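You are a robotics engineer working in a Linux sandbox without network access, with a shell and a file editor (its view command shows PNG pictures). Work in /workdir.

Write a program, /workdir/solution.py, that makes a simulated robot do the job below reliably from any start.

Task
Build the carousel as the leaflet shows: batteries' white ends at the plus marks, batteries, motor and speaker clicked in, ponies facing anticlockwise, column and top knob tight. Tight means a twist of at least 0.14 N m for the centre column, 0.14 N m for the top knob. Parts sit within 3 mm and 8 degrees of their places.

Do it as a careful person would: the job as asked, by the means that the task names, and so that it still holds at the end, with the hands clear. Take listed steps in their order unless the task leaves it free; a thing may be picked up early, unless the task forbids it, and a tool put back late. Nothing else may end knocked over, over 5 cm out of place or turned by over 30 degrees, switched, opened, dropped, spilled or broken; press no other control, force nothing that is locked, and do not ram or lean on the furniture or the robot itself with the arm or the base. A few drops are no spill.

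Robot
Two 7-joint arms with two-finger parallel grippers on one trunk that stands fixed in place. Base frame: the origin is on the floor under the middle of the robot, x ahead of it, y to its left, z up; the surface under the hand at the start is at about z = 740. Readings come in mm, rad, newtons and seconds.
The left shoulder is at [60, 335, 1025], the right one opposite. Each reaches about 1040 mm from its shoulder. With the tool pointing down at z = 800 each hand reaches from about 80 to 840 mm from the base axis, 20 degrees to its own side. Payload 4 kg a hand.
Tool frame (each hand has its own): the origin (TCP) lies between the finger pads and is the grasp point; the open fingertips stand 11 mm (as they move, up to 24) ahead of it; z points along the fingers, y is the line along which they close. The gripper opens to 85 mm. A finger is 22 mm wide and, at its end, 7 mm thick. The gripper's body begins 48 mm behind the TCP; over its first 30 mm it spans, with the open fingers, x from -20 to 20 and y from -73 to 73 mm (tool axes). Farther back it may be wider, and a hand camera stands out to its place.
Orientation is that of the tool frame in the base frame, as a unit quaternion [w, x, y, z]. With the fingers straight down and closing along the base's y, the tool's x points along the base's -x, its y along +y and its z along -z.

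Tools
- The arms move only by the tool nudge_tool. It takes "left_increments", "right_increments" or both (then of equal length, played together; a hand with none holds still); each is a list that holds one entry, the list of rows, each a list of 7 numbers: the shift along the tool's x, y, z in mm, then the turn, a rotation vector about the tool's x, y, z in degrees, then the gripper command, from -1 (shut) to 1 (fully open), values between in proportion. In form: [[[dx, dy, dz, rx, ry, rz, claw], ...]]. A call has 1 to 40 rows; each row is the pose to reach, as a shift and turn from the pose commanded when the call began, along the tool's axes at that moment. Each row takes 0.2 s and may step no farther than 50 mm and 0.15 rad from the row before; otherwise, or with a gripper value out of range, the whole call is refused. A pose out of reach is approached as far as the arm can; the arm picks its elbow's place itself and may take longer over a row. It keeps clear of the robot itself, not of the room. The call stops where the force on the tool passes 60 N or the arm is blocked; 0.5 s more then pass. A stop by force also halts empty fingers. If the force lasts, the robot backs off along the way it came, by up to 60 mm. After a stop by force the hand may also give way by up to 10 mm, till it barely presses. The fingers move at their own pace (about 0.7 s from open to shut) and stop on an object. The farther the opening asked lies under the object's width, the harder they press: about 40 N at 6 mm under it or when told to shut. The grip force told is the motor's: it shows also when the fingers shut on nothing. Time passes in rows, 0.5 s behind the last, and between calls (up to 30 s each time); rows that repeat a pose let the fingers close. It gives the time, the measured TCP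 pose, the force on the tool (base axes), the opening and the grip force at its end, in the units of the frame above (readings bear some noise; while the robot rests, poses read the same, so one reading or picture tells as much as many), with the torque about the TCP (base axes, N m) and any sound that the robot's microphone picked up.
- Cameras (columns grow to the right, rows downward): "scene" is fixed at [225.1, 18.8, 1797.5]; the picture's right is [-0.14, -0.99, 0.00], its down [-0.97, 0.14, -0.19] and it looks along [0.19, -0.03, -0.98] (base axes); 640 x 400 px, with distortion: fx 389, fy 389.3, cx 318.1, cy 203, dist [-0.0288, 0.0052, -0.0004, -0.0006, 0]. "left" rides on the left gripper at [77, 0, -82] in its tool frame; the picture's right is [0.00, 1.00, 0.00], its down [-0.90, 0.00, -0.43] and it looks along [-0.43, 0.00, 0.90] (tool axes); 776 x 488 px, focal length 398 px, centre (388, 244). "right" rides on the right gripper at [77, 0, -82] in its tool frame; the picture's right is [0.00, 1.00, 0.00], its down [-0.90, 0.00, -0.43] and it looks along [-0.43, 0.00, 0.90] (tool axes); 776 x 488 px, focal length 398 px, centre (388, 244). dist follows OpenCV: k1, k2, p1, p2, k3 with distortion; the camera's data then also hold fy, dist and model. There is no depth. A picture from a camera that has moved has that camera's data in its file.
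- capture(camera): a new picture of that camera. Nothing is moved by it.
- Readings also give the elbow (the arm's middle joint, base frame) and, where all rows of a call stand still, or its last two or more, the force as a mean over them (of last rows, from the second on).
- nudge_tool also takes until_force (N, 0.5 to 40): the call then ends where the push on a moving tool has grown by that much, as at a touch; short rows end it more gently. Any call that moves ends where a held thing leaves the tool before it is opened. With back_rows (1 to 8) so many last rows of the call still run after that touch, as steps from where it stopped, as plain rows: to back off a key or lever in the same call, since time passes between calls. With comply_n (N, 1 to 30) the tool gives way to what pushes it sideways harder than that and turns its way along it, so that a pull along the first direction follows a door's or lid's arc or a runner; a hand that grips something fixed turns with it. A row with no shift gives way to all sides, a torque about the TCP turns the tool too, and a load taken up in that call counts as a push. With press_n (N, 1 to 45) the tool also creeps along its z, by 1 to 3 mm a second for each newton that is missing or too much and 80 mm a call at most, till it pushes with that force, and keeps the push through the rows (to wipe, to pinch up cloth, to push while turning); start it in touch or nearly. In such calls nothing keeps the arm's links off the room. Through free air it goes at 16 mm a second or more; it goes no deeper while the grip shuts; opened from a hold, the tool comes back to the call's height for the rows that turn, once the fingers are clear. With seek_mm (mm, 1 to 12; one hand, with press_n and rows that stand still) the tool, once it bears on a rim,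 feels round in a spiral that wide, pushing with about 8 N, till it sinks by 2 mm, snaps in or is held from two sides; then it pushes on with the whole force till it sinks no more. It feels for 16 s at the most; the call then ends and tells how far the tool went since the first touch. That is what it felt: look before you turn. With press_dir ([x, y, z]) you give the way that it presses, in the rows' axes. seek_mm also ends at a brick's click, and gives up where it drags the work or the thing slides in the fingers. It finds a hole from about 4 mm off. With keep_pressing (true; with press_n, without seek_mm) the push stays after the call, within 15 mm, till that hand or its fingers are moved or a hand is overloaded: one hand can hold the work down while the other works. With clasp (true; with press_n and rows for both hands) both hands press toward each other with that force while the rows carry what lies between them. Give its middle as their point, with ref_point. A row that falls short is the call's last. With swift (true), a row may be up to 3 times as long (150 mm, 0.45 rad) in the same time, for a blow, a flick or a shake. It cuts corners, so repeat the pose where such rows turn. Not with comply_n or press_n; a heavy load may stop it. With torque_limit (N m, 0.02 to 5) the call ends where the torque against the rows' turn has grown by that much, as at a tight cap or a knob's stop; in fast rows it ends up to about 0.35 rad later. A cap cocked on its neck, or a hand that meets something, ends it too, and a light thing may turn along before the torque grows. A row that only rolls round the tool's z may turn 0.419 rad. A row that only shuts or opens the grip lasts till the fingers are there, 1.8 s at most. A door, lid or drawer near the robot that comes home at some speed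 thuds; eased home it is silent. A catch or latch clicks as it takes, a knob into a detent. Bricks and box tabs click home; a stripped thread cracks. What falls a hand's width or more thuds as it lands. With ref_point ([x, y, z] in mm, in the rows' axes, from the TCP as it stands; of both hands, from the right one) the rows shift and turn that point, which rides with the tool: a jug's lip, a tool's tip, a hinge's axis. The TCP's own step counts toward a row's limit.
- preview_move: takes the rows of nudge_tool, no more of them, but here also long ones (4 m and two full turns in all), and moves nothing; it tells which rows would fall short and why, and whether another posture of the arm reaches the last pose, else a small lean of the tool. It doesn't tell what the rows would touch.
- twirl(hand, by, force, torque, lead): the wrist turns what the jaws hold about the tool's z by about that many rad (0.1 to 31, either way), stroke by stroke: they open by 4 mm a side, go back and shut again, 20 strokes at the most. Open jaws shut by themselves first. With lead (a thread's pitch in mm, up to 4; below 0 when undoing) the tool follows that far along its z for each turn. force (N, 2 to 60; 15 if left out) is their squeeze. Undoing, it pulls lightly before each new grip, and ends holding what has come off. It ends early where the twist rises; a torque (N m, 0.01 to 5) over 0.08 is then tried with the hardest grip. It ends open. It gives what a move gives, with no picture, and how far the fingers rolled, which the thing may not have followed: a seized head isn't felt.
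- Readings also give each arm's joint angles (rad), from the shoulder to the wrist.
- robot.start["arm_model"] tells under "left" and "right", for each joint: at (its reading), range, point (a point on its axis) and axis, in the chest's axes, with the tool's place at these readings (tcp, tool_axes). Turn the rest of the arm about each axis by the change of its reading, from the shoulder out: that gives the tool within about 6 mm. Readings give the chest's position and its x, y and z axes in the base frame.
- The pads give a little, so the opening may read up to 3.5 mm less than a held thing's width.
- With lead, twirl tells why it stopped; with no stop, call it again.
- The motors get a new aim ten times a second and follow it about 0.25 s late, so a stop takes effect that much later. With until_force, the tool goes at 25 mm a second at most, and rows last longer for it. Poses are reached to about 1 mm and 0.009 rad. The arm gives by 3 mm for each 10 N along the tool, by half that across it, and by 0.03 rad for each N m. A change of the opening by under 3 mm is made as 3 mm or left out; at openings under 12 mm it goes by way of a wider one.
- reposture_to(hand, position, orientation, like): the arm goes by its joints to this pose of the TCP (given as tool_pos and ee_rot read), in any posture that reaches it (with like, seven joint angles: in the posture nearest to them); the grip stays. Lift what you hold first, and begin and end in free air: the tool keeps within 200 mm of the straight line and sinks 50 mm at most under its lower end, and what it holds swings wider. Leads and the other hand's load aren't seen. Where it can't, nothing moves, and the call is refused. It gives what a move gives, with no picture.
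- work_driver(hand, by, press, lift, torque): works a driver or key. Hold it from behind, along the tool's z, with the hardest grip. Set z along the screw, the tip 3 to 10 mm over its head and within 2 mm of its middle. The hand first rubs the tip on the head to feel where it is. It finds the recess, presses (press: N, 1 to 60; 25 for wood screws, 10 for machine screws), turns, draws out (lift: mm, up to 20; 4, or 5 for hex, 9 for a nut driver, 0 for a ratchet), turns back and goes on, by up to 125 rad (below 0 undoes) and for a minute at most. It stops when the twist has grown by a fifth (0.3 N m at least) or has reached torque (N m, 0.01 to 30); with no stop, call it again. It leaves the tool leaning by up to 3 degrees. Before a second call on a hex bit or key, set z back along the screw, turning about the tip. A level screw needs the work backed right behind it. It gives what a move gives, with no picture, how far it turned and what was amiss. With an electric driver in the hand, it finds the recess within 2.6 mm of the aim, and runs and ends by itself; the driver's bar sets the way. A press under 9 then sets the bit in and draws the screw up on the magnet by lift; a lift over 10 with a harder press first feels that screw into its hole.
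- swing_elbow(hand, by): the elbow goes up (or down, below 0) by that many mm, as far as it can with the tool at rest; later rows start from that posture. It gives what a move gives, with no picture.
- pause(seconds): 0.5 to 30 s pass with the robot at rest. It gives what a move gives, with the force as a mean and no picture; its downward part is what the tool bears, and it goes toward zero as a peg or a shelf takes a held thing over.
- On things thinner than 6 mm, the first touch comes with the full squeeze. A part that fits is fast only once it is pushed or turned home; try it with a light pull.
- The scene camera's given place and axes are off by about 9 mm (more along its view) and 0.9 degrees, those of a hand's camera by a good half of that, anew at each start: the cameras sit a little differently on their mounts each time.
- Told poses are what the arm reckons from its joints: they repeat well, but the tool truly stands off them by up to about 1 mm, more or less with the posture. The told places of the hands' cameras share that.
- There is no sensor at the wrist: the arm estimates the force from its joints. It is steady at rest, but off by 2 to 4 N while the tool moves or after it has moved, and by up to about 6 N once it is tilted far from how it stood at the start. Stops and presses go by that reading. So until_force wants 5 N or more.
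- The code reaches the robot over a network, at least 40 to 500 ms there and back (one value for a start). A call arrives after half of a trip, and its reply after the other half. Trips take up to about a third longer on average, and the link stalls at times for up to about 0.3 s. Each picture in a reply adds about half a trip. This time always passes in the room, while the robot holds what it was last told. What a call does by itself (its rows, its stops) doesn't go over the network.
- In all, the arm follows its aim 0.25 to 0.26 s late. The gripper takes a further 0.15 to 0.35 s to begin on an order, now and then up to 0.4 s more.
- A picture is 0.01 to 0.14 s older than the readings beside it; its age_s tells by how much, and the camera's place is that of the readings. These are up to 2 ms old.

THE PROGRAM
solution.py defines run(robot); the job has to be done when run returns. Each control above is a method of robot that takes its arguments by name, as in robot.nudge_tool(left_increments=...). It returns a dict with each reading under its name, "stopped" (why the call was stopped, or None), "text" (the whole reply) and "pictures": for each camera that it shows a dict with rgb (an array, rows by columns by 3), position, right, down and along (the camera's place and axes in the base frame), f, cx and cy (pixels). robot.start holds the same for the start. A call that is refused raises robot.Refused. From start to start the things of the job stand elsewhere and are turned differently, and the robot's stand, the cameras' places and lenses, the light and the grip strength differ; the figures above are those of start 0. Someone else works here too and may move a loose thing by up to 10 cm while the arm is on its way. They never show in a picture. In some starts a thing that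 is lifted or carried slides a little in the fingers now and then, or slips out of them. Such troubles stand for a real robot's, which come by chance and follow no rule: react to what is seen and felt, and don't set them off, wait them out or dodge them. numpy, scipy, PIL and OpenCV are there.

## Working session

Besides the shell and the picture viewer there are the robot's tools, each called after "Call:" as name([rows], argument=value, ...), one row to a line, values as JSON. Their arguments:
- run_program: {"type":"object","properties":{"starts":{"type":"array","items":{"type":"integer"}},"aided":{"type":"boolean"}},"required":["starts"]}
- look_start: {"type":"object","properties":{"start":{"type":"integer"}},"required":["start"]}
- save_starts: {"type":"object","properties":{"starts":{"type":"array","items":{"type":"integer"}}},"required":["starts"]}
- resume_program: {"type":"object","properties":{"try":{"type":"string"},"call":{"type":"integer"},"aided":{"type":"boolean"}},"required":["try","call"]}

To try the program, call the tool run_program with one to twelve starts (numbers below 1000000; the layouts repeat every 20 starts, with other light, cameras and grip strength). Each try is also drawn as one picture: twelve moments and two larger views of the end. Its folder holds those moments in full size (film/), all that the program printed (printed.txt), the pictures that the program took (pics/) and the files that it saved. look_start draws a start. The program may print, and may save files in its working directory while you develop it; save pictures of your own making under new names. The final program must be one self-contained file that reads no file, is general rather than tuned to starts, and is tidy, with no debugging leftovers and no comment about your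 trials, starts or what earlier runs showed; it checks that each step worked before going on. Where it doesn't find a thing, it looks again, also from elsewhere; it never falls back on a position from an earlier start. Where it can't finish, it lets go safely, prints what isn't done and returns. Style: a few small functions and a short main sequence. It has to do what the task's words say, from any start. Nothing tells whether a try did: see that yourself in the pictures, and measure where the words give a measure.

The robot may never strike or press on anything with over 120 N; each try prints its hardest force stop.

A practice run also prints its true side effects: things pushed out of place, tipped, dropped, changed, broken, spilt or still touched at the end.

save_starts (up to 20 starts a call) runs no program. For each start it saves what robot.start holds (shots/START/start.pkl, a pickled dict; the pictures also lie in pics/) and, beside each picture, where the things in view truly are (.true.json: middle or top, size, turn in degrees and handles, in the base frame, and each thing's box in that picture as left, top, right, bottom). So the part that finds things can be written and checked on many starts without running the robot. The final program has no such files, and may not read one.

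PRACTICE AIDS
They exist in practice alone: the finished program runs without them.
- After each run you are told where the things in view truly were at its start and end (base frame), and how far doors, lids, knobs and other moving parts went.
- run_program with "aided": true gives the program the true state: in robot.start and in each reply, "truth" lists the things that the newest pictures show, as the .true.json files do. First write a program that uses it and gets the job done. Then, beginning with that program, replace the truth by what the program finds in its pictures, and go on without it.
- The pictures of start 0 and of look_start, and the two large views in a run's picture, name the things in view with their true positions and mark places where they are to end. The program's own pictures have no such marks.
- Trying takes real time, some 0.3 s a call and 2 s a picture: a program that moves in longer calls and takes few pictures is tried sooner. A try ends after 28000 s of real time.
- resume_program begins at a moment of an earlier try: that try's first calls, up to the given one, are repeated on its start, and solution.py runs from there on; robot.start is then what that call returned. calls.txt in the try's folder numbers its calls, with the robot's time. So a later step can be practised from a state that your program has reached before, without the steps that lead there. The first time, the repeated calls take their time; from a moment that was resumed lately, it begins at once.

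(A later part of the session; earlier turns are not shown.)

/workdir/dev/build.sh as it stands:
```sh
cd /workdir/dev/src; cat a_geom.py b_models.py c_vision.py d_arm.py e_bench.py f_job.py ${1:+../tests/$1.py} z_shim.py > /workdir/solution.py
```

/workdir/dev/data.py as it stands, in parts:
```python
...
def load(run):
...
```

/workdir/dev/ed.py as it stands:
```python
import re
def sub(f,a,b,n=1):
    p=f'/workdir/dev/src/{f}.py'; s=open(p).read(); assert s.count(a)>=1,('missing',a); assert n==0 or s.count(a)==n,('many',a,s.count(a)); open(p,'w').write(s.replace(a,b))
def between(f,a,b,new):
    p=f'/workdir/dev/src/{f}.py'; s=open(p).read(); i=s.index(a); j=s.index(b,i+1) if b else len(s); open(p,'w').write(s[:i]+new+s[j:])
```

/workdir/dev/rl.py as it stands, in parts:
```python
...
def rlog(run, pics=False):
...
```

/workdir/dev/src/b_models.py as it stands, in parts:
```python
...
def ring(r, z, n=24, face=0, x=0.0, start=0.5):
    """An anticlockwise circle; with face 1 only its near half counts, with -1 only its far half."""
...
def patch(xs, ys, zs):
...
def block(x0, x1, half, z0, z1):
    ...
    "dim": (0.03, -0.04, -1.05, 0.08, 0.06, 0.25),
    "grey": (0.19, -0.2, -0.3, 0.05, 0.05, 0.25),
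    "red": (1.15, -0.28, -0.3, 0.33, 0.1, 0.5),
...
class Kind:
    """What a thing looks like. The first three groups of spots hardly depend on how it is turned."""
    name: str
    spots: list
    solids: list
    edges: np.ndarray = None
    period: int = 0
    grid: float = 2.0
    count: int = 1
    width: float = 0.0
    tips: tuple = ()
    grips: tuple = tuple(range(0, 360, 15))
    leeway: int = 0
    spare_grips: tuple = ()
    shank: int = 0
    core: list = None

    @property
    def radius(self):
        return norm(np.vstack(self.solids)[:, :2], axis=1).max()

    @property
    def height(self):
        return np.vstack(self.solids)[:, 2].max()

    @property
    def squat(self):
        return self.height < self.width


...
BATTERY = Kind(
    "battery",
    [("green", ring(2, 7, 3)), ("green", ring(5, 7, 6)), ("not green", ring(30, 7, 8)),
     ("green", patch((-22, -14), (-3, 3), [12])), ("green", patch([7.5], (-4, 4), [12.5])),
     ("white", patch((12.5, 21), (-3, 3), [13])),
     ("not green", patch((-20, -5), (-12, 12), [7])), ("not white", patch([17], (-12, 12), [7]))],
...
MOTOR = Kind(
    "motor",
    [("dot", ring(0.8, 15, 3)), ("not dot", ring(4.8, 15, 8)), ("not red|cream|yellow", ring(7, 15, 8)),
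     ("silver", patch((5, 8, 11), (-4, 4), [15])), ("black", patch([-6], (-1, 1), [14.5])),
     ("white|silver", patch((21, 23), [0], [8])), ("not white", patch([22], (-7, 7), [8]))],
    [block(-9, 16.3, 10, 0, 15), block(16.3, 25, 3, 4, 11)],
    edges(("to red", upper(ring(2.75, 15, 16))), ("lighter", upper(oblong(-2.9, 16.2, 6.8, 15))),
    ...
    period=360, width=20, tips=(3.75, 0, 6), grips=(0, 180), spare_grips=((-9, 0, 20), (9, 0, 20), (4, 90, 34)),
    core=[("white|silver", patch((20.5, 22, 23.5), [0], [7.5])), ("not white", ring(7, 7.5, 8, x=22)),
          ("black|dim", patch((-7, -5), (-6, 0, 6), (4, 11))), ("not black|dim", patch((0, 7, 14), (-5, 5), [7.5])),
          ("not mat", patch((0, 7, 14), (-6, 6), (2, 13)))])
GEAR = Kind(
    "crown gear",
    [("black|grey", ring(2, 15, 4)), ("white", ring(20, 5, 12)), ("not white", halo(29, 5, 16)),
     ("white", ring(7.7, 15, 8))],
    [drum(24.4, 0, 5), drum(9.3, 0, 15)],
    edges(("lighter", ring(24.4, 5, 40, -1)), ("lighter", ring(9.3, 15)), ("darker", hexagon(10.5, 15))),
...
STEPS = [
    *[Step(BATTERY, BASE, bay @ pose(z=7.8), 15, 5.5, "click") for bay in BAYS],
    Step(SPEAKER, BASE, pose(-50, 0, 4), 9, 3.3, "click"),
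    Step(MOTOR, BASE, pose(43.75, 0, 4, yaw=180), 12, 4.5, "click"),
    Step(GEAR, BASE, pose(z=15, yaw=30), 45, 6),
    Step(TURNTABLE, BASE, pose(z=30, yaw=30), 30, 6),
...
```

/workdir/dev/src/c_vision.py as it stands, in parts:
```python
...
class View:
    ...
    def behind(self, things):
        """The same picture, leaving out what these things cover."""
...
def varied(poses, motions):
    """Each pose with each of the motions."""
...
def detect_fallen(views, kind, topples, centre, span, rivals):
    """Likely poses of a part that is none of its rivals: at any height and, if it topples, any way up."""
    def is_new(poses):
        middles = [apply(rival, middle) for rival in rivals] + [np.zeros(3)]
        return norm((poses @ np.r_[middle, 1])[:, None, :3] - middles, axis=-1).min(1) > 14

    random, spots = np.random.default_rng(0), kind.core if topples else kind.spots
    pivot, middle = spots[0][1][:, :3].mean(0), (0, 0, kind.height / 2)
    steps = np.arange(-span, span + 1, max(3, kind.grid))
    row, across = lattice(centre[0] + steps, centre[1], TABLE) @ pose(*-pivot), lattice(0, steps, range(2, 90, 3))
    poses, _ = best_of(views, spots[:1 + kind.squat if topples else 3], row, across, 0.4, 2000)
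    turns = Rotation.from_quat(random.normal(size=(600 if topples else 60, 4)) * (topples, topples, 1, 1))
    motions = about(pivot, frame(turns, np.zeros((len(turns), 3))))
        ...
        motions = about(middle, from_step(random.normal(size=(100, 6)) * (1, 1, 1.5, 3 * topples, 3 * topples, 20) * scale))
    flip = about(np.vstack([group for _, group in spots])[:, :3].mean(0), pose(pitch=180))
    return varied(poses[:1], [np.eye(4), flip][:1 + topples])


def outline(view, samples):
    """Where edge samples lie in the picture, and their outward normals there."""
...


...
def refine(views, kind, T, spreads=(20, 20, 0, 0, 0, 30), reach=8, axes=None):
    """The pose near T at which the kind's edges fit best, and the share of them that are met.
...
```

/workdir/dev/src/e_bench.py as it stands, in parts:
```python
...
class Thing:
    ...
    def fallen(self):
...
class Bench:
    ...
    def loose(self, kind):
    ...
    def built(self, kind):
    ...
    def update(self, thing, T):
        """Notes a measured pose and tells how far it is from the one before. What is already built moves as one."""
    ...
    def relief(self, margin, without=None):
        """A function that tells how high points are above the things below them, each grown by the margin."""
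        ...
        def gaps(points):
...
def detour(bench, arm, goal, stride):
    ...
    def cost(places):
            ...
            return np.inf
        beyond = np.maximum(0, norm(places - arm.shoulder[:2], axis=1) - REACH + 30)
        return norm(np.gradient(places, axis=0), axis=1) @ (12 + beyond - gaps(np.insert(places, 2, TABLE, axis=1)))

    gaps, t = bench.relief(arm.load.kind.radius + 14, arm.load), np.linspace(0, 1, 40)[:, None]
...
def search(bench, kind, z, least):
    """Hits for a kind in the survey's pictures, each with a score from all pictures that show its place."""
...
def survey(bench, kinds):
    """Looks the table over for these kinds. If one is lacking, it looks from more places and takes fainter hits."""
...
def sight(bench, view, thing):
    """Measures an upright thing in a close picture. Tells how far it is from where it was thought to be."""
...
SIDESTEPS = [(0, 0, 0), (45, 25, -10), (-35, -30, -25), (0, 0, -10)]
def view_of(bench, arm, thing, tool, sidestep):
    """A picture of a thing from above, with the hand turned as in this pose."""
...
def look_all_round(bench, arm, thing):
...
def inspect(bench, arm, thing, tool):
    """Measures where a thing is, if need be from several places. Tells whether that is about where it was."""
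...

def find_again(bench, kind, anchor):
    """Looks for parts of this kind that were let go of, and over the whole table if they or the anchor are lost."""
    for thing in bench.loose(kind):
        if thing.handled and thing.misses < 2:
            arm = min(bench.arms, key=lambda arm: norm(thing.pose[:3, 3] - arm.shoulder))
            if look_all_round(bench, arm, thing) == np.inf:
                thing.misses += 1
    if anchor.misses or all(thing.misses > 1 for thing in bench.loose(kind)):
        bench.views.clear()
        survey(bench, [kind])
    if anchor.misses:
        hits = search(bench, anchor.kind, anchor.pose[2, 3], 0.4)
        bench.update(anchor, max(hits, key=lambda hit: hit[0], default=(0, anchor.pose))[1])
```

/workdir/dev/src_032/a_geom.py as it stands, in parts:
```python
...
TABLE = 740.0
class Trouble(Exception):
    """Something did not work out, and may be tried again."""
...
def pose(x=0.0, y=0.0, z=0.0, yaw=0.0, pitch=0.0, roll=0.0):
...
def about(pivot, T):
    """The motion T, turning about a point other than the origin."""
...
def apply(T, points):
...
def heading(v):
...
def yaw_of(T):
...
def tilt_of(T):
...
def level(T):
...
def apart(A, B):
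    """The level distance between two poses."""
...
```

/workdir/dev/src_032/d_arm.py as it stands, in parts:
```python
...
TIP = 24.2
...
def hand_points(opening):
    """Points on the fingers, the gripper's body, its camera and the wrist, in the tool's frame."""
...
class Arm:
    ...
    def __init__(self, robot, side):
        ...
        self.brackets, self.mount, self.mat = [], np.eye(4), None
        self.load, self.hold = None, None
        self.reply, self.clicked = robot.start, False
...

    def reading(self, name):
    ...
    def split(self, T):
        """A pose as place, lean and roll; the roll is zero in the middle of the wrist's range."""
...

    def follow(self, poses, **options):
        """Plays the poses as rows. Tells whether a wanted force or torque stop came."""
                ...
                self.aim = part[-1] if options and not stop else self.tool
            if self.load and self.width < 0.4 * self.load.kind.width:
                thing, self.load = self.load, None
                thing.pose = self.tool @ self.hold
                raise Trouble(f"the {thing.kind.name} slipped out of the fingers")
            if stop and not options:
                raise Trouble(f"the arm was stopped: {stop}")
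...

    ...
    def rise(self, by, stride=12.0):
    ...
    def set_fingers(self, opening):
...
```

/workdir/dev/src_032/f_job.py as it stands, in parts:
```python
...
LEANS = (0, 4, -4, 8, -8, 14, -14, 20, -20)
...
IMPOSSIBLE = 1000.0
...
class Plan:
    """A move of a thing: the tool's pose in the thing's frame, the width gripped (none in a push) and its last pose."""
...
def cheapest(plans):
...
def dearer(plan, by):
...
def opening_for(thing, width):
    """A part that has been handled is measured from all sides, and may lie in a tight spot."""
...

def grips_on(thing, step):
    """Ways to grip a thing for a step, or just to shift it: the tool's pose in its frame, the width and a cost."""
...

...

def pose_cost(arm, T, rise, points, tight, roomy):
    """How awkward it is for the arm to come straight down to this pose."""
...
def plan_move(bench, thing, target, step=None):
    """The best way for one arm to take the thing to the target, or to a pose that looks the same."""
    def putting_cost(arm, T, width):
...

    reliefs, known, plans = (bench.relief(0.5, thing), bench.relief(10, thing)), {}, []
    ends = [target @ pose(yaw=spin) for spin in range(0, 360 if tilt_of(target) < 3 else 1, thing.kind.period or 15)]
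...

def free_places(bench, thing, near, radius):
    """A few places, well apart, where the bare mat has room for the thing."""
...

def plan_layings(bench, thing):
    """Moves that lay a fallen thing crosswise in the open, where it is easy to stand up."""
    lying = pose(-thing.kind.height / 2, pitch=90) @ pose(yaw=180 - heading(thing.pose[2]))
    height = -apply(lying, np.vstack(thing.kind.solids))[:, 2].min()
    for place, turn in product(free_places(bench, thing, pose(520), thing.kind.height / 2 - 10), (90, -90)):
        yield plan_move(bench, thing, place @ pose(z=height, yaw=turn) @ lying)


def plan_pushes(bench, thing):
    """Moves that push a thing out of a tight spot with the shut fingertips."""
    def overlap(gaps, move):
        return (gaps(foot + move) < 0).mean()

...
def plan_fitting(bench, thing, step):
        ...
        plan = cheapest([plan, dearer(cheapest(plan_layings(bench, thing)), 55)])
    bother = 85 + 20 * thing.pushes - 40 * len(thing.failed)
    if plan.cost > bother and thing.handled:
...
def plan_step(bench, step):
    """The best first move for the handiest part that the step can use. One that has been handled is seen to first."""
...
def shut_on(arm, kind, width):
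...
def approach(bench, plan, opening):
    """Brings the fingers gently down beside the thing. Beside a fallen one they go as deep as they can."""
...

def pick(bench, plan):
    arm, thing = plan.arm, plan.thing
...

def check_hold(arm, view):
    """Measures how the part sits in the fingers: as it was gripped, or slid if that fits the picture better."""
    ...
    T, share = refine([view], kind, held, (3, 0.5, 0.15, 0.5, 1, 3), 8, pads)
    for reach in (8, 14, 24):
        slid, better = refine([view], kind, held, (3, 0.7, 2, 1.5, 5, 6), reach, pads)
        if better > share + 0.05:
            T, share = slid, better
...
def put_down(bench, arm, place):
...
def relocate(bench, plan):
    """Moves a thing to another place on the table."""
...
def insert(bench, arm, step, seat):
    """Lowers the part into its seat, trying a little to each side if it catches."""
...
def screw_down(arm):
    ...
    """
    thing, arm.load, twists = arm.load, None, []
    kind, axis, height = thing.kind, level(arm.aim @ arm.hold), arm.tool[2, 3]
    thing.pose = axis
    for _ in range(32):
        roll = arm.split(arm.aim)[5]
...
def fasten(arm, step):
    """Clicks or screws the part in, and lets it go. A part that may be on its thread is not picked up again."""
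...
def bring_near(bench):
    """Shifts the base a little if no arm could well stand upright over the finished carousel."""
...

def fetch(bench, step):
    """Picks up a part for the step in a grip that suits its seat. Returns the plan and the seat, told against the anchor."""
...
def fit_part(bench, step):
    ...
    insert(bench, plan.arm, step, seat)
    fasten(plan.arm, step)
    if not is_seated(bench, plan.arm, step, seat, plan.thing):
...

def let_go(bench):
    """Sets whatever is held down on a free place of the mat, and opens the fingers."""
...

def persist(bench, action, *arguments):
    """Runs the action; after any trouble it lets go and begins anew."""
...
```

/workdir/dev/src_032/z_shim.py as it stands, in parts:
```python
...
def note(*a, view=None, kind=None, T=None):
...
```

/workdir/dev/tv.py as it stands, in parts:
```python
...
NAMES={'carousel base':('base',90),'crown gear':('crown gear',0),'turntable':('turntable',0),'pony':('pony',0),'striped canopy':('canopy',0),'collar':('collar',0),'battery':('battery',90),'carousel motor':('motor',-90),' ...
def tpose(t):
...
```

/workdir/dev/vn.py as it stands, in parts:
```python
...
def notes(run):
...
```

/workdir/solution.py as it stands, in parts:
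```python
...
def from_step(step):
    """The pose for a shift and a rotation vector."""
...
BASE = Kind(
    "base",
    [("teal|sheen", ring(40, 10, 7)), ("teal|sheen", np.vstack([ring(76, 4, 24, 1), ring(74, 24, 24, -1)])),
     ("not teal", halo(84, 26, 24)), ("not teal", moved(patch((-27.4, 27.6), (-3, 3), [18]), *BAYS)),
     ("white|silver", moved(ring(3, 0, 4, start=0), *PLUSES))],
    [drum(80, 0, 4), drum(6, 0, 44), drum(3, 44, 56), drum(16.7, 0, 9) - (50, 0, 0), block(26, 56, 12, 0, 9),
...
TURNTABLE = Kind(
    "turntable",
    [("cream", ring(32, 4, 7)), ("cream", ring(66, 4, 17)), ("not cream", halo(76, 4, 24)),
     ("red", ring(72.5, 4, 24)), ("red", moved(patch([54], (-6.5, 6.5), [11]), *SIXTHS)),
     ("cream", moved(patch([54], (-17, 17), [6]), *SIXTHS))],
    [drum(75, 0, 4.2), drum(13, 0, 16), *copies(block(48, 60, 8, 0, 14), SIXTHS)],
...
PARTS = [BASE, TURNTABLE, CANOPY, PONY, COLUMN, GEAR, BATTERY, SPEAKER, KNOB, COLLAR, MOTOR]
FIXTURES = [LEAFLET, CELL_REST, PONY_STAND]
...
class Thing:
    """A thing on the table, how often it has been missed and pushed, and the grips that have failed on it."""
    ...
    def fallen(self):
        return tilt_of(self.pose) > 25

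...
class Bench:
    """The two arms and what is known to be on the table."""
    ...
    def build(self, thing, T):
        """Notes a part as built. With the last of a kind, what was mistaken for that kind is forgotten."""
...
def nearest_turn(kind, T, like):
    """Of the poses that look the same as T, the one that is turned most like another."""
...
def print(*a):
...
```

View /tmp/b.png

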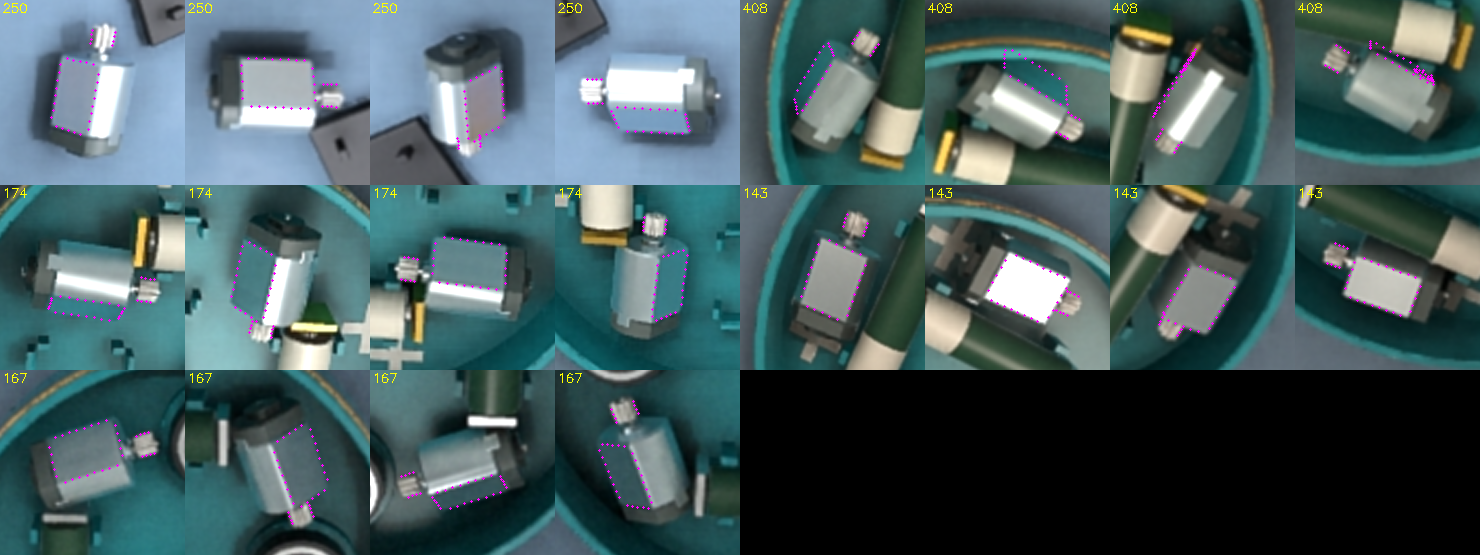

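```bash
cd /workdir/dev && cat > /tmp/e4.py <<'E'
from ed import *
sub('b_models','''    "grey": (0.19''','''    "slate": (0.06, -0.14, -0.6, 0.08, 0.035, 0.4),
    "grey": (0.19''')
between('b_models','''    core=[("white|silver", patch((20.5''','GEAR = Kind(','''    core=[("white", patch((20.5, 22, 23.5), [0], [7.5])), ("not white", ring(7, 7.5, 8, x=22)),
          ("slate", patch((-7, -5), (-6, 0, 6), (4, 11))), ("silver", patch((3, 8, 13), (-2, 2), (5.5, 9.5))),
          ("not mat|teal|green|black", patch((0, 7, 14), (-5, 5), (3, 12))), ("not silver", patch([-13], (-5, 5), [7.5]))])
''')
sub('b_models','[block(-9, 16.3, 10, 0, 15), block(16.3, 25, 3, 4, 11)]','[block(-9, 16.3, 6.8, 0, 15), block(-9, 16.3, 10, 3, 12), block(16.3, 25, 3, 4, 11)]')
between('c_vision','''    flip = about(''','def outline(','''    if topples and kind is MOTOR:
        return varied(poses[:1], [about(pivot, pose(roll=a)) for a in range(0, 360, 24)])
    flip = about(np.vstack([group for _, group in spots])[:, :3].mean(0), pose(pitch=180))
    return varied(poses[:1], [np.eye(4), flip][:1 + topples])


''')
# ---- arm
sub('d_arm','self.load, self.hold = None, None','self.load, self.hold, self.span = None, None, 0.0')
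sub('d_arm','''            if self.load and self.width < 0.4 * self.load.kind.width:
                thing, self.load = self.load, None
                thing.pose = self.tool @ self.hold
                raise Trouble(f"the {thing.kind.name} slipped out of the fingers")
''','''            if self.load and self.width < 0.4 * self.span:
                raise Trouble(f"the {self.unload().kind.name} slipped out of the fingers")
''')
sub('d_arm','''    def follow(self''','''    def unload(self):
        """Notes that the held thing stays where it is now, and returns it."""
        thing, self.load = self.load, None
        thing.pose = self.tool @ self.hold
        return thing

    def follow(self''')
# ---- bench
sub('e_bench','''    @property
    def corners(self):''','''    @property
    def upper_side(self):
        """The heading, in its own frame, of the side that is on top when it has fallen. The motor only rolls."""
        return heading(self.pose[2, :2] * (self.kind is not MOTOR, 1))

    @property
    def corners(self):''')
sub('e_bench','''        return norm(np.gradient(places, axis=0), axis=1) @ (12 + beyond - gaps(np.insert(places, 2, TABLE, axis=1)))
''','''        heights = -gaps(np.insert(places, 2, TABLE, axis=1))
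        return norm(np.gradient(places, axis=0), axis=1) @ (12 + beyond + heights + 40 * (heights > 0))
''')
between('e_bench','def find_again(',None,'''def find_again(bench, kind, anchor):
    """Looks for parts of this kind that were let go of, and over the whole table if they or the anchor are lost."""
    for thing in bench.loose(kind):
        if thing.handled and thing.misses < 2:
            arm = min(bench.arms, key=lambda arm: norm(thing.pose[:3, 3] - arm.shoulder))
            if look_all_round(bench, arm, thing) == np.inf:
                thing.misses += 1
            if apart(thing.pose, anchor.pose) < 150:
                sight(bench, view_of(bench, arm, anchor, arm.aim, SIDESTEPS[0]).behind([thing]), anchor)
    if anchor.misses or all(thing.misses > 1 for thing in bench.loose(kind)):
        bench.views.clear()
        survey(bench, [kind])
    if anchor.misses:
        hits = search(bench, anchor.kind, anchor.pose[2, 3], 0.4)
        bench.update(anchor, max(hits, key=lambda hit: hit[0], default=(0, anchor.pose))[1])


''')
# ---- job
between('f_job','def grips_on(','def pose_cost(','''def grip_at(kind, turn, lean, along=0.0, aside=0.0, lower=0.0):
    """The tool's pose in a part's frame, told against the place where the fingertips usually go."""
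    tips = pose(*kind.tips) @ pose(along, 0, 9 * abs(np.sin(np.radians(lean))) - lower, turn)
    return tips @ pose(aside, pitch=180 + lean) @ pose(z=-TIP)


def upright_grips(thing, step):
    """Ways to grip a thing for a step, or just to shift it: the tool's pose in its frame, the width and a cost."""
    kind = thing.kind
    leans = [0] if step and step.fastening == "screw" else LEANS
    for lean, aside in product(leans, (0, 6, -6) if thing.handled and not step else [0]):
        for turn, skew in product(kind.grips, range(-kind.leeway, kind.leeway + 1, 15)):
            yield grip_at(kind, turn + skew, lean, 0, aside), kind.width, (skew / 17) ** 2 + abs(aside)
        for (along, turn, width), flip in product(() if step else kind.spare_grips, (0, 180)):
            yield grip_at(kind, turn + flip, lean, along, aside), width, 3 + abs(aside) / 3


def fallen_grips(thing):
    """The same for a fallen thing. A squat one is taken round its middle, a long one aslant."""
    kind = thing.kind
    if kind.squat:
        for turn, lean in product(range(0, 360, 90), LEANS):
            axes = pose(yaw=yaw_of(thing.pose @ pose(yaw=thing.upper_side + 90)) + turn)
            low, high = np.percentile(apply(inv(axes), thing.corners), (0, 100), axis=0)
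            tool = axes @ pose(*(low + high) / 2, pitch=180 + lean) @ pose(z=3 - TIP)
            yield inv(thing.pose) @ tool, high[1] - low[1], 0
        return
    for side, lean, lower in product((1, -1), range(20, 91, 5), range(0, kind.shank + 1, 15)):
        raised = 11 * np.cos(np.radians(lean)) - min(kind.width / 2 + 1.5, 9.3)
        yield grip_at(kind, thing.upper_side + 90 - 90 * side, side * lean, 0, side * raised, lower), kind.width, lower / 8


''')
between('f_job','''    reliefs, known, plans = (bench.relief(0.5''','def free_places(','''    reliefs, known, picks = (bench.relief(0.5, thing), bench.relief(10, thing)), {}, []
    for arm, (grip, width, cost) in product(bench.arms, fallen_grips(thing) if thing.fallen else upright_grips(thing, step)):
        cost += pose_cost(arm, thing.pose @ grip, 25, hand_points(opening_for(thing, width)), *reliefs)
        for change in [pose(z=-TIP) @ inv(grip) @ failed @ pose(z=TIP) for failed in thing.failed]:
            cost += 9 * (abs(change[1, 1]) > 0.85 and norm(change[:3, 3]) < 8)
        picks.append(Plan(cost, thing, arm, grip, width, final=bool(step)))
    ends = [target @ pose(yaw=spin) for spin in range(0, 360 if tilt_of(target) < 3 else 1, thing.kind.period or 15)]
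    best = Plan(np.inf)
    for plan, end in product(sorted(picks, key=lambda plan: plan.cost), ends):
        if plan.cost < min(best.cost, IMPOSSIBLE):
            best = cheapest([best, dearer(replace(plan, target=end), putting_cost(plan.arm, end @ plan.grip, plan.width))])
    return best


''')
between('f_job','def plan_layings(','def plan_pushes(','''def plan_layings(bench, thing):
    """Moves that lay a fallen thing crosswise in the open. A squat one is tipped toward upright on the way, if it can be."""
    kind, tilt = thing.kind, tilt_of(thing.pose)
    places = free_places(bench, thing, pose(520), max(kind.radius, kind.height / 2 - 10))
    for pitch, cost in [(max(0, tilt - 70), 0), (tilt, 28)] if kind.squat else [(90, 0)]:
        lying = pose(pitch=pitch) @ pose(z=-kind.height / 2, yaw=180 - thing.upper_side)
        height = max(16 * kind.squat, -apply(lying, np.vstack(kind.solids))[:, 2].min())
        for place, turn in product(places, (90, -90)):
            yield dearer(plan_move(bench, thing, place @ pose(z=height, yaw=turn) @ lying), cost)


''')
sub('f_job','bother = 85 + 20','bother = 95 + 20')
between('f_job','def pick(bench','def check_hold(','''def pick(bench, plan, lift=True):
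    arm, thing = plan.arm, plan.thing
    thing.failed.append(plan.grip)
    approach(bench, plan, max(13, opening_for(thing, plan.width)))
    shut_on(arm, thing.kind, plan.width)
    arm.load, arm.hold, arm.span, arm.clicked, thing.failed = thing, inv(plan.grip), plan.width, False, []
    note('gripped', thing.kind.name, arm.width, arm.reading('grasp_force'))
    if lift:
        arm.rise(22, 8)


def release(arm):
    """Lets go and draws the fingers up clear of the thing."""
    kind = arm.unload().kind
    arm.set_fingers(max(arm.width + 4.5, 13))
    arm.rise(kind.height - kind.tips[2] + 8)


''')
sub('f_job','''    for reach in (8, 14, 24):
        slid, better = refine([view], kind, held, (3, 0.7, 2, 1.5, 5, 6), reach, pads)
''','''    for reach, sunk in product((8, 14, 24), range(0, kind.shank // 2 + 1, 7)):
        slid, better = refine([view], kind, held @ pose(z=-sunk), (3, 0.7, 2, 1.5, 5, 6), reach, pads)
''')
sub('f_job','''    thing, arm.load, twists = arm.load, None, []
    kind, axis, height = thing.kind, level(arm.aim @ arm.hold), arm.tool[2, 3]
    thing.pose = axis
''','''    kind, axis, height, twists = arm.unload().kind, level(arm.aim @ arm.hold), arm.tool[2, 3], []
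''')
between('f_job','def fetch(bench','    fasten(plan.arm, step)','''def prepare(bench, step):
    """Gets a part into a place from which it can go straight to its seat. Returns that plan and the seat on the anchor."""
    anchor = bench.built(step.anchor)
    for _ in range(8):
        find_again(bench, step.kind, anchor)
        plan = plan_step(bench, step)
        note('plan', step.kind.name, plan.arm.side, plan.cost, plan.final, plan.width, plan.arm.split(plan.thing.pose @ plan.grip).round(), plan.arm.split(plan.target @ plan.grip).round())
        seat = inv(anchor.pose) @ plan.target
        if plan.final and (step.kind.radius > 40 or step is STEPS[0]):
            if not inspect(bench, plan.arm, anchor, plan.target @ plan.grip):
                continue
        if not inspect(bench, plan.arm, plan.thing, plan.thing.pose @ plan.grip):
            continue
        if plan.final:
            return plan, seat
        relocate(bench, plan)
    raise Trouble(f"the {step.kind.name} could not be gripped as it is needed")


def fit_part(bench, step):
    """Takes a loose part to its seat, fastens it there and checks it."""
    if step.kind in (BATTERY, GEAR):
        bring_near(bench)
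    plan, seat = prepare(bench, step)
    away = norm((inv(bench.built(step.anchor).pose @ seat) @ plan.thing.pose)[:3, 3])
    on_thread = step.fastening == "screw" and away < step.slack
    pick(bench, plan, lift=not on_thread)
    if not on_thread:
        insert(bench, plan.arm, step, seat)
''')
between('f_job','def let_go(bench','def persist(','''def set_aside(bench, arm):
    """Sets the held thing down on a free place of the mat or, if the way there is blocked, leaves it where it is."""
    thing = arm.load
    reliefs = bench.relief(0.5, thing), bench.relief(10, thing)
    places = [thing.pose] if thing.pose[2, 3] < TABLE + 2 and tilt_of(thing.pose) < 3 else []
    for place in free_places(bench, thing, arm.aim, thing.kind.radius):
        places += [place @ pose(yaw=turn) for turn in range(0, 360, 45)]
    costs = [pose_cost(arm, T @ inv(arm.hold), 20, hand_points(arm.width + 14), *reliefs) for T in places]
    try:
        put_down(bench, arm, places[np.argmin(np.maximum(costs, 15))] if places else level(thing.pose))
    finally:
        if arm.load:
            arm.unload()


def let_go(bench):
    for arm in bench.arms:
        if arm.load:
            set_aside(bench, arm)
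        elif arm.opening == 0:
            arm.set_fingers(arm.width + 13)


''')
E
PYTHONPATH=. python /tmp/e4.py && sh build.sh && python lint.py && python t_round.py 032_start67:408,418 032_start62:250,260 032_start71:motor 031_start64:143 031_start63:motor 031_start62:motor 031_start61:motor 031_start71:motor 032_start40:motor; cat t_fake.py | head -60
```

```text
undefined set()
unused {'_', '__getattr__', 'debug_hold', '_tb'}
long [302, 320, 336, 356, 367, 625, 657, 1252, 1275, 1284, 1292, 1313, 1577, 1682, 1698]
032_start67  408 round motor 0.72 1.01 [571.6   26.9  763.45] 174.75 20s True [572.  26. 756.] ([564.0, 28.0, 754.0], 101)
032_start67  418 round motor 0.79 1.13 [571.5   27.07 764.04] 174.08 18s True [572.  27. 757.] ([564.0, 28.0, 754.0], 101)
032_start62  250 round motor 0.80 1.11 [ 513.49 -152.    753.64] 122.18 17s True [ 508. -149.  750.] ([505.0, -156.0, 750.0], 124)
032_start62  260 round motor 0.84 1.13 [ 513.28 -152.09  753.09] 122.32 17s True [ 508. -149.  749.] ([505.0, -156.0, 750.0], 124)
032_start71  174 round motor 0.87 1.13 [550.14 -85.12 758.03] 121.96 20s True [548. -91. 754.] ([541.0, -88.0, 754.0], 124)
031_start64  143 round motor 0.95 1.27 [594.18  90.24 759.08] 178.40 23s True [594.  90. 752.] ([588.0, 90.0, 751.0], 180)
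031_start63  167 round motor 0.88 1.16 [444.19  -4.22 759.7 ] 136.10 24s True [449.  -2. 754.] ([446.0, 6.0, 754.0], 138)
031_start62  233 round motor 0.86 1.17 [ 580.58 -104.29  743.87] 0.87 20s True [ 581. -104.  751.] ([575.0, -109.0, 751.0], 0)
031_start61  172 round motor 0.92 1.31 [671.33  22.56 745.54] 1.57 19s True [671.  23. 753.] ([664.0, 22.0, 753.0], 0)
031_start71  228 round motor 0.69 0.99 [560.64 -62.7  749.24] 17.85 23s True [559. -62. 756.] ([553.0, -60.0, 754.0], 21)
032_start40  198 round motor 0.90 1.21 [426.1  -94.4  740.08] 0.53 29s True [426. -94. 748.] ([422.0, -89.0, 747.0], 0)
# kinematic stand-in for the robot: checks planning and motion code on the true layouts
from rl import *
import json, sys, types, time
os.makedirs('/tmp/fake',exist_ok=True); os.chdir('/tmp/fake')
exec(open('/workdir/solution.py').read())
NAMES={'carousel base':(BASE,90),'crown gear':(GEAR,0),'turntable':(TURNTABLE,0),'pony':(PONY,0),'striped canopy':(CANOPY,30),'collar':(COLLAR,0),'battery':(BATTERY,90),'carousel motor':(MOTOR,-90),'speaker':(SPEAKER,0),'centre column':(COLUMN,0),'top knob':(KNOB,0)}
def layout(s):
    out=[]
    for f in glob.glob(f'/workdir/shots/{s}/pics/*.true.json'):
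        for t in json.load(open(f))['things']:
            if t['name'] in NAMES:
                k,o=NAMES[t['name']]; T=pose(*t['centre'][:2],t['foot_top_z'][0],t['yaw']+o)@pose(-6.45*(k is MOTOR))
                if not any(x.kind is k and apart(x.pose,T)<3 for x in out): out.append(Thing(k,T,k is BASE))
    return out
if __name__=='__main__':
  for s in range(20):
    r=types.SimpleNamespace(start=pickle.load(open(f'/workdir/shots/{s}/start.pkl','rb'))); b=Bench(r); b.things=layout(s); line_=[]
    for st in STEPS:
        seat=b.built(st.anchor).pose@st.seat
        op=[(plan_move(b,t,seat,st.entry,st.kind.period,[0] if st.fastening=='screw' else LEANS),t) for t in b.loose(st.kind)]
        if not op: line_.append('-'); continue
        p,t=min(op,key=lambda o:o[0].cost)
        if p.arm is None: line_.append('none'); continue
        line_.append(f"{st.kind.name.split()[-1][:3]}:{p.arm.side[0] if p.arm else '?'}{p.cost:.0f}"+(f"/{180-tilt_of(p.grip):.0f}" if tilt_of(p.grip)<179 else '')); t.pose=p.target; t.built=True
    print(s,[int(norm((a.shoulder-b.built(BASE).pose[:3,3])[:2])) for a in b.arms],[int(a.split(a.aim)[5]) for a in b.arms],[int(-a.sign*np.degrees(a.reading('joint angles')[6])) for a in b.arms],*line_)
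```

```bash
cd /workdir/dev && cat > /tmp/e5.py <<'E'
from ed import *
sub('e_bench','return tilt_of(self.pose) > 25','return bool(self.kind.core) and tilt_of(self.pose) > 25')
E
PYTHONPATH=. python /tmp/e5.py; cat > mkr.py <<'E'
# mkr.py run call step [nsteps]: build that resumes a step after a drop, with the bench set up from the logged truth
from vn import *
import subprocess
run,c,si=sys.argv[1],int(sys.argv[2]),int(sys.argv[3]); L=rlog(run); s=L[0][2]
subprocess.run(['sh','/workdir/dev/build.sh'])
mounts={L[n[1]][1]['camera']:n[2].tolist() for n in notes(run)}
for side,st in re.findall(r'calib (\w+) \w+ \[(.*?)\]',open(f'/workdir/runs/{run}/notes.txt').read()): mounts.setdefault(side,from_step(np.array(st.split(),float)).tolist())
def last(name):
    for k in range(c+8,0,-1):
        ts=[t for t in L[k][2].get('truth',[]) if NAMES.get(t['name'],[0])[0]==name] if isinstance(L[k][2],dict) else []
        if ts: return max(ts,key=lambda t:t['tilt'])
anch={n:tpose(last(n))[1].tolist() for n in ('base','turntable','canopy')}
me=last(STEPS[si].kind.name)['centre']
am={k:{'point':np.array(v['point']).tolist()} for k,v in s['arm_model'].items() if k in('left','right')}
open('/workdir/solution.py','a').write(f'''
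EXTRA={{'arm_model':{am!r},'chest position':{list(map(float,s['chest position']))!r}}}
def _run(robot):
    robot.start.update(EXTRA); bench=Bench(robot); A={anch!r}
    for a in bench.arms: a.mount=np.array({mounts!r}[a.side]); a.opening=max(13,a.width)
    bench.things=[Thing(BASE,np.array(A['base']),True)]; bench.home=bench.things[0].pose
    for st in STEPS[:{si}]:
        T=bench.built(st.anchor).pose@st.seat
        if st.kind is TURNTABLE: T=nearest_turn(TURNTABLE,pose(*T[:3,3],yaw_of(np.array(A['turntable']))),T)
        bench.things.append(Thing(st.kind,T,True))
    kind=STEPS[{si}].kind
    bench.things.append(Thing(kind,pose(*{me!r})@pose(z=-kind.height/2),handled=True))
    survey(bench,PARTS+FIXTURES)
    try:
        for st in STEPS[{si}:{si}+{int((sys.argv[4:] or [1])[0])}]: persist(bench,fit_part,st)
        print('step done')
    except Failure as f: print('FAILED',f)
''')
E
python mkr.py 032_start67 120 2
```

```text
(no output)
```

Call:
resume_program(try="032_start67", call=119, aided=true)

```text
start 67: the program ran to its end; ended at 727 s after 122 calls; force stops 0; side effects: none; picture: runs/034_start67/film.png
truly, at the start (base frame, mm): carousel base middle [552.0, 90.0, 768.0], turned -90.0 degrees; crown gear middle [404.0, -225.0, 748.0], turned 62.0 degrees; turntable middle [663.0, 325.0, 748.0], turned -110.0 degrees; pony middle [408.0, 395.0, 787.0], turned -96.0 degrees; pony middle [401.0, 330.0, 787.0], turned -96.0 degrees; pony middle [393.0, 264.0, 787.0], turned -96.0 degrees; pony middle [457.0, 390.0, 787.0], turned -96.0 degrees; pony middle [450.0, 324.0, 787.0], turned -96.0 degrees; pony middle [443.0, 259.0, 787.0], turned -96.0 degrees; striped canopy middle [594.0, -84.0, 760.0], turned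 -91.0 degrees; collar middle [354.0, -120.0, 744.0], turned 147.0 degrees; battery middle [659.0, 36.0, 747.0], turned 179.0 degrees; battery middle [350.0, 167.0, 747.0], turned 103.0 degrees; carousel motor middle [399.0, 41.0, 747.0], turned 98.0 degrees; speaker middle [362.0, 117.0, 746.0], turned -51.0 degrees; centre column middle [535.0, -265.0, 801.0], turned -63.0 degrees
truly, at the end (base frame, mm): carousel base middle [553.0, 89.0, 768.0], turned -90.0 degrees; crown gear middle [404.0, -225.0, 748.0], turned 62.0 degrees; turntable middle [663.0, 325.0, 748.0], turned -110.0 degrees; pony middle [408.0, 395.0, 787.0], turned -96.0 degrees; pony middle [401.0, 330.0, 787.0], turned -96.0 degrees; pony middle [393.0, 264.0, 787.0], turned -96.0 degrees; pony middle [457.0, 390.0, 787.0], turned -96.0 degrees; pony middle [450.0, 324.0, 787.0], turned -96.0 degrees; pony middle [443.0, 259.0, 787.0], turned -96.0 degrees; striped canopy middle [594.0, -84.0, 760.0], turned -91.0 degrees; collar middle [354.0, -120.0, 744.0], turned 147.0 degrees; battery middle [553.0, 132.0, 755.0], turned -89.0 degrees; battery middle [553.0, 46.0, 755.0], turned -89.0 degrees; carousel motor middle [399.0, 41.0, 747.0], turned 98.0 degrees; speaker middle [503.0, 89.0, 750.0], turned 9.0 degrees; centre column middle [535.0, -265.0, 801.0], turned -63.0 degrees
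122 step done
```

```bash
cd /workdir/dev && ./nt $(ls ../runs | tail -1) 22 999 | grep -v found; python mkr.py 032_start62 247 3
```

```text
 22 missing []
 31 round speaker 0.55 0.79 [456.38 105.46 752.03] 90.32
 33 plan speaker left 83.81 False 12.16 [456. 100. 773. 0. 0. 24.] [460. 160. 777. -0. 0. 24.]
 41 round speaker 0.51 0.75 [456.16 105.69 752.02] 90.98
 45 gripped speaker 12.20 32.6
 63 round speaker 0.54 0.78 [460.23 166.77 751.01] 89.87
 65 plan speaker left 72.92 False 28.00 [460. 154. 771. 20. 0. -65.] [480. -64. 770. -50. -0. -46.]
 73 round speaker 0.55 0.79 [460.17 166.74 751.03] 90.31
 77 gripped speaker 27.70 33.2
 97 round speaker 0.88 1.32 [480.25 -79.55 740.81] 0.67
 97 plan speaker left 0.01 True 28 [480. -80. 772. 0. 0. -0.] [504. 88. 775. -0. 0. 29.]
 107 round speaker 0.95 1.39 [480.71 -80.37 741.02] 0.59
 111 gripped speaker 27.70 33.0
 116 insert speaker (0, 0) [0.02 0.03 1.77] False z 5.77
 117 > heard: snap
 122 PRINT step done
```

Call:
resume_program(try="032_start62", call=247, aided=true)

```text
start 62: the program ran to its end; ended at 4574 s after 855 calls; force stops 0; side effects: none; picture: runs/035_start62/film.png
truly, at the start (base frame, mm): carousel base middle [614.0, -86.0, 768.0], turned -92.0 degrees; crown gear middle [482.0, -496.0, 748.0], turned 129.0 degrees; turntable middle [642.0, 117.0, 748.0], turned 18.0 degrees; pony middle [453.0, 282.0, 787.0], turned -88.0 degrees; pony middle [455.0, 216.0, 787.0], turned -88.0 degrees; pony middle [458.0, 150.0, 787.0], turned -88.0 degrees; pony middle [503.0, 284.0, 787.0], turned -88.0 degrees; pony middle [505.0, 218.0, 787.0], turned -88.0 degrees; pony middle [508.0, 152.0, 787.0], turned -88.0 degrees; striped canopy middle [652.0, -278.0,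 760.0], turned 175.0 degrees; collar middle [501.0, -415.0, 744.0], turned 83.0 degrees; battery middle [438.0, 69.0, 747.0], turned 85.0 degrees; battery middle [531.0, -287.0, 747.0], turned -13.0 degrees; carousel motor middle [385.0, -185.0, 747.0], turned 13.0 degrees; speaker middle [416.0, -98.0, 746.0], turned 41.0 degrees; centre column middle [539.0, -375.0, 801.0], turned -106.0 degrees
truly, at the end (base frame, mm): carousel base middle [614.0, -86.0, 768.0], turned -92.0 degrees; crown gear middle [482.0, -496.0, 748.0], turned 129.0 degrees; turntable middle [642.0, 117.0, 748.0], turned 18.0 degrees; pony middle [453.0, 282.0, 787.0], turned -88.0 degrees; pony middle [455.0, 216.0, 787.0], turned -88.0 degrees; pony middle [458.0, 150.0, 787.0], turned -88.0 degrees; pony middle [503.0, 284.0, 787.0], turned -88.0 degrees; pony middle [505.0, 218.0, 787.0], turned -88.0 degrees; pony middle [508.0, 152.0, 787.0], turned -88.0 degrees; striped canopy middle [652.0, -278.0, 760.0], turned 175.0 degrees; battery middle [613.0, -129.0, 755.0], turned -92.0 degrees; battery middle [616.0, -43.0, 755.0], turned -92.0 degrees; carousel motor middle [651.0, -87.0, 752.0], turned -92.0 degrees; speaker middle [564.0, -85.0, 750.0], turned 5.0 degrees; top knob middle [531.0, -219.0, 755.0], turned -160.0 degrees; leaflet middle [891.0, -82.0, 873.0], turned -91.0 degrees
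239 Trouble: the motor could not be gripped as it is needed.
459 Trouble: the motor could not be gripped as it is needed.
626 Trouble: the motor could not be gripped as it is needed.
797 Trouble: the motor could not be gripped as it is needed.
855 step done
```

```bash
cd /workdir/dev && ./nt $(ls ../runs | tail -1) 22 999 | grep -v found
```

```text
 22 missing []
 30 round motor 0.85 1.14 [ 513.24 -152.2 753.32] 123.40
 32 plan motor right 75.80 False 34.05 [ 499. -154. 770. -7. -12. 130.] [452. 22. 768. 56. 0. 48.]
 40 round motor 0.86 1.15 [ 513.36 -151.97 753.71] 123.50
 44 gripped motor 36.50 27.4
 64 round motor 0.69 0.98 [459.53 35.35 758.13] 158.62
 64 plan motor left 72.68 False 34.65 [452. 45. 771. -20. 0. -55.] [393. 4. 770. 50. 3. -43.]
 72 round motor 0.78 1.06 [459.77 45.29 754.1 ] 124.13
 80 round motor 0.76 1.05 [460.44 45.02 753.72] 123.84
 80 plan motor right 72.61 False 34.05 [453. 31. 769. 20. 0. 48.] [392. -44. 770. -50. 0. 49.]
 90 round motor 0.77 1.02 [460.72 45.42 754.29] 123.42
 94 gripped motor 36.80 27.6
 111 round motor 0.83 1.08 [401.07 -63.88 753.7 ] 123.13
 111 plan motor right 72.60 False 34.10 [393. -50. 770. -20. 1. 48.] [452. 24. 770. 50. -0. 47.]
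 119 round motor 0.80 1.07 [401.08 -64.06 753.1 ] 123.09
 123 gripped motor 36.50 28.1
 142 round motor 0.77 1.03 [459.49 33.34 757.28] 151.20
 142 plan motor left 72.64 False 34.68 [452. 44. 770. -20. -1. -51.] [393. 4. 770. 50. 3. -43.]
 150 round motor 0.77 1.05 [460.27 42.57 752.96] 124.47
 158 round motor 0.73 1.02 [459.71 42.59 753.46] 123.70
 158 plan motor right 72.61 False 34.18 [452. 29. 769. 20. 0. 48.] [392. -44. 770. -50. 1. 48.]
 167 round motor 0.78 1.05 [458.71 42.68 753.52] 123.84
 171 gripped motor 36.50 27.3
 188 round motor 0.83 1.10 [399.8 -64.38 753.57] 123.18
 188 plan motor right 72.61 False 34.15 [392. -51. 769. -20. 0. 50.] [452. 24. 770. 50. -1. 47.]
 196 round motor 0.79 1.05 [399.56 -64.41 753.61] 123.31
 200 gripped motor 36.50 27.5
 219 round motor 0.78 1.05 [461.13 45.54 753.92] 121.95
 219 plan motor left 72.62 False 34.32 [454. 32. 770. 20. 1. -49.] [472. -44. 770. -50. 1. -48.]
 227 round motor 0.73 1.02 [460.92 45.35 754.19] 120.06
 231 gripped motor 36.80 27.8
 239 PRINT Trouble: the motor could not be gripped as it is needed.
 249 round motor 0.80 1.06 [477.67 -71.77 754.09] 122.98
 251 plan motor left 72.59 False 34.09 [469. -58. 770. -20. -0. -45.] [392. 4. 770. 50. -0. -45.]
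 262 round motor 0.85 1.13 [478.36 -72.06 753.91] 123.35
 266 gripped motor 36.50 27.6
 283 round motor 0.75 1.03 [400.01 24.96 752.65] 121.89
 283 plan motor left 72.61 False 34.35 [392. 11. 769. 20. -0. -46.] [473. -44. 770. -50. 1. -48.]
 291 round motor 0.79 1.08 [399.95 25.28 753.18] 124.01
 295 gripped motor 36.80 27.9
 314 round motor 0.94 1.28 [477.51 -52.2 754.98] 177.97
 316 plan motor left 72.70 False 34.24 [470. -60. 767. 20. 1. -45.] [472. -44. 770. -50. 1. -48.]
 327 round motor 0.89 1.23 [478.04 -52.34 755.22] 178.78
 331 gripped motor 36.80 27.9
 350 round motor 0.72 1.03 [478.6 -53.49 751.89] 98.67
 352 plan motor left 72.60 False 34.22 [470. -68. 771. 20. -1. -47.] [472. -44. 770. -50. 1. -48.]
 362 round motor 0.75 1.06 [479.16 -53.59 751.36] 100.26
 366 gripped motor 36.50 27.4
 385 round motor 0.92 1.21 [478.78 -53.17 755.17] 177.21
 387 plan motor left 72.78 False 34.37 [471. -46. 767. -20. -2. -43.] [393. 3. 769. 51. 2. -43.]
 398 round motor 0.89 1.21 [479.31 -53.46 740.08] 0.39
 407 round motor 0.91 1.19 [478.52 -53.2 739.86] 0.87
 409 plan motor right 0.41 True 20 [475. -53. 770. -0. 0. -30.] [654. -87. 774. 0. 0. -24.]
 417 round motor 0.94 1.24 [478.63 -53.23 755.3 ] 177.29
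 425 round motor 0.93 1.22 [478.84 -53.1 754.99] 179.37
 427 plan motor left 72.60 False 34.06 [470. -46. 767. -20. -1. -43.] [392. 4. 770. 50. -0. -45.]
 437 round motor 0.85 1.18 [479.26 -53.14 739.98] 0.45
 447 round motor 0.94 1.23 [478.76 -53.09 755.17] 177.61
 449 plan motor left 72.69 False 34.27 [470. -46. 768. -20. -2. -43.] [393. 4. 770. 50. 2. -44.]
 459 round motor 0.90 1.22 [479.69 -53.44 740.43] 1.58
 459 PRINT Trouble: the motor could not be gripped as it is needed.
 468 round motor 0.93 1.22 [478.38 -53.05 739.82] 0.59
 470 plan motor right 0.41 True 20 [475. -53. 770. -0. 0. -30.] [654. -87. 774. 0. 0. -24.]
 478 round motor 0.95 1.24 [478.66 -53.11 755.1 ] 177.75
 486 round motor 0.94 1.23 [478.73 -53.25 754.73] 179.34
 488 plan motor left 72.59 False 34.03 [470. -46. 767. -20. -1. -43.] [392. 4. 770. 50. -0. -45.]
 499 round motor 0.85 1.17 [479.41 -53.11 739.92] 0.69
 509 round motor 0.92 1.20 [478.54 -53.2 740.12] 0.69
 511 plan motor right 0.41 True 20 [475. -53. 770. -0. 0. -30.] [654. -87. 774. 0. 0. -24.]
 519 round motor 0.93 1.23 [478.71 -52.99 755.07] 177.77
 527 round motor 0.95 1.24 [478.59 -53.16 755.14] 177.98
 529 plan motor left 72.73 False 34.28 [470. -46. 767. -20. -2. -43.] [393. 4. 769. 51. 2. -44.]
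 539 round motor 0.91 1.22 [479.33 -53.39 740.07] 0.02
 548 round motor 0.95 1.24 [478.78 -53.04 755.12] 177.61
 550 plan motor left 72.66 False 34.23 [470. -46. 767. -20. -2. -42.] [392. 4. 770. 50. 1. -44.]
 560 round motor 0.90 1.21 [479.41 -53.33 740.22] 0.33
 570 round motor 0.95 1.24 [478.57 -53.28 754.69] 177.71
 572 plan motor left 72.68 False 34.24 [471. -61. 767. 20. 1. -43.] [472. -44. 770. -50. 1. -48.]
 582 round motor 0.84 1.16 [479.39 -53.38 739.93] 0.55
 591 round motor 0.91 1.20 [478.74 -53.05 755.33] 178.19
 593 plan motor left 72.64 False 34.18 [470. -46. 768. -20. -1. -43.] [392. 4. 770. 50. 1. -44.]
 604 round motor 0.88 1.19 [479.25 -53.43 740.07] 0.12
 614 round motor 0.95 1.25 [478.74 -53.13 755.2 ] 177.98
 616 plan motor left 72.61 False 34.14 [470. -46. 768. -20. -2. -43.] [392. 4. 770. 50. 1. -44.]
 626 round motor 0.87 1.16 [479.13 -53.52 739.76] 0.72
 626 PRINT Trouble: the motor could not be gripped as it is needed.
 635 round motor 0.94 1.23 [478.69 -53.05 755.56] 177.32
 637 plan motor left 72.67 False 34.27 [470. -46. 768. -20. -2. -42.] [393. 4. 770. 50. 1. -44.]
 648 round motor 0.83 1.16 [479.37 -53.42 740.14] 0.22
 658 round motor 0.91 1.21 [478.73 -53.03 755.15] 177.17
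 660 plan motor left 72.67 False 34.28 [470. -46. 767. -20. -2. -42.] [393. 4. 770. 50. 2. -44.]
 670 round motor 0.86 1.17 [479.38 -53.3 739.82] 0.45
 679 round motor 0.92 1.23 [478.54 -53.27 739.87] 0.43
 681 plan motor right 0.41 True 20 [475. -54. 770. -0. 0. -30.] [654. -87. 774. 0. 0. -24.]
 689 round motor 0.96 1.25 [478.71 -53.19 755.33] 177.53
 697 round motor 0.93 1.23 [478.73 -53.2 754.85] 179.29
 699 plan motor left 72.64 False 34.10 [470. -46. 767. -20. -1. -43.] [392. 4. 770. 50. -1. -45.]
 709 round motor 0.86 1.20 [479.2 -53.49 740.04] 0.24
 719 round motor 0.93 1.23 [478.61 -53.01 754.99] 178.19
 721 plan motor left 72.70 False 34.24 [470. -46. 767. -20. -1. -43.] [392. 4. 770. 50. 1. -44.]
 731 round motor 0.88 1.19 [479.34 -53.28 739.96] 0.59
 740 round motor 0.94 1.23 [478.91 -53.11 755.13] 178.09
 742 plan motor left 72.67 False 34.22 [471. -46. 767. -20. -2. -43.] [392. 4. 770. 50. 1. -44.]
 752 round motor 0.82 1.15 [479.35 -53.48 740.08] 1.26
 762 round motor 0.94 1.24 [478.87 -53.17 755.5 ] 177.89
 764 plan motor left 72.63 False 34.19 [470. -46. 768. -20. -2. -43.] [392. 4. 770. 50. 1. -44.]
 775 round motor 0.81 1.11 [478.99 -53.15 740.05] 1.38
 784 round motor 0.93 1.21 [478.69 -53.02 755.42] 177.19
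 786 plan motor left 72.69 False 34.30 [470. -46. 768. -20. -2. -42.] [393. 4. 770. 50. 2. -44.]
 797 round motor 0.86 1.17 [479.35 -53.42 740. ] 0.27
 797 PRINT Trouble: the motor could not be gripped as it is needed.
 807 round motor 0.92 1.22 [478.55 -53.08 755.22] 176.85
 809 plan motor left 72.75 False 34.38 [470. -46. 768. -20. -2. -42.] [393. 3. 769. 51. 2. -43.]
 819 round motor 0.88 1.18 [479.53 -53.44 739.99] 0.75
 828 round motor 0.93 1.22 [478.52 -53.08 739.8 ] 0.74
 830 plan motor right 0.41 True 20 [475. -53. 770. -0. 0. -30.] [654. -87. 774. 0. 0. -24.]
 838 round motor 0.92 1.22 [478.5 -52.99 739.56] 0.54
 842 gripped motor 20.00 28.1
 847 insert motor (0, 0) [0.2 0.09 2.1 ] False z 6.10
 851 > heard: snap
 855 PRINT step done
```

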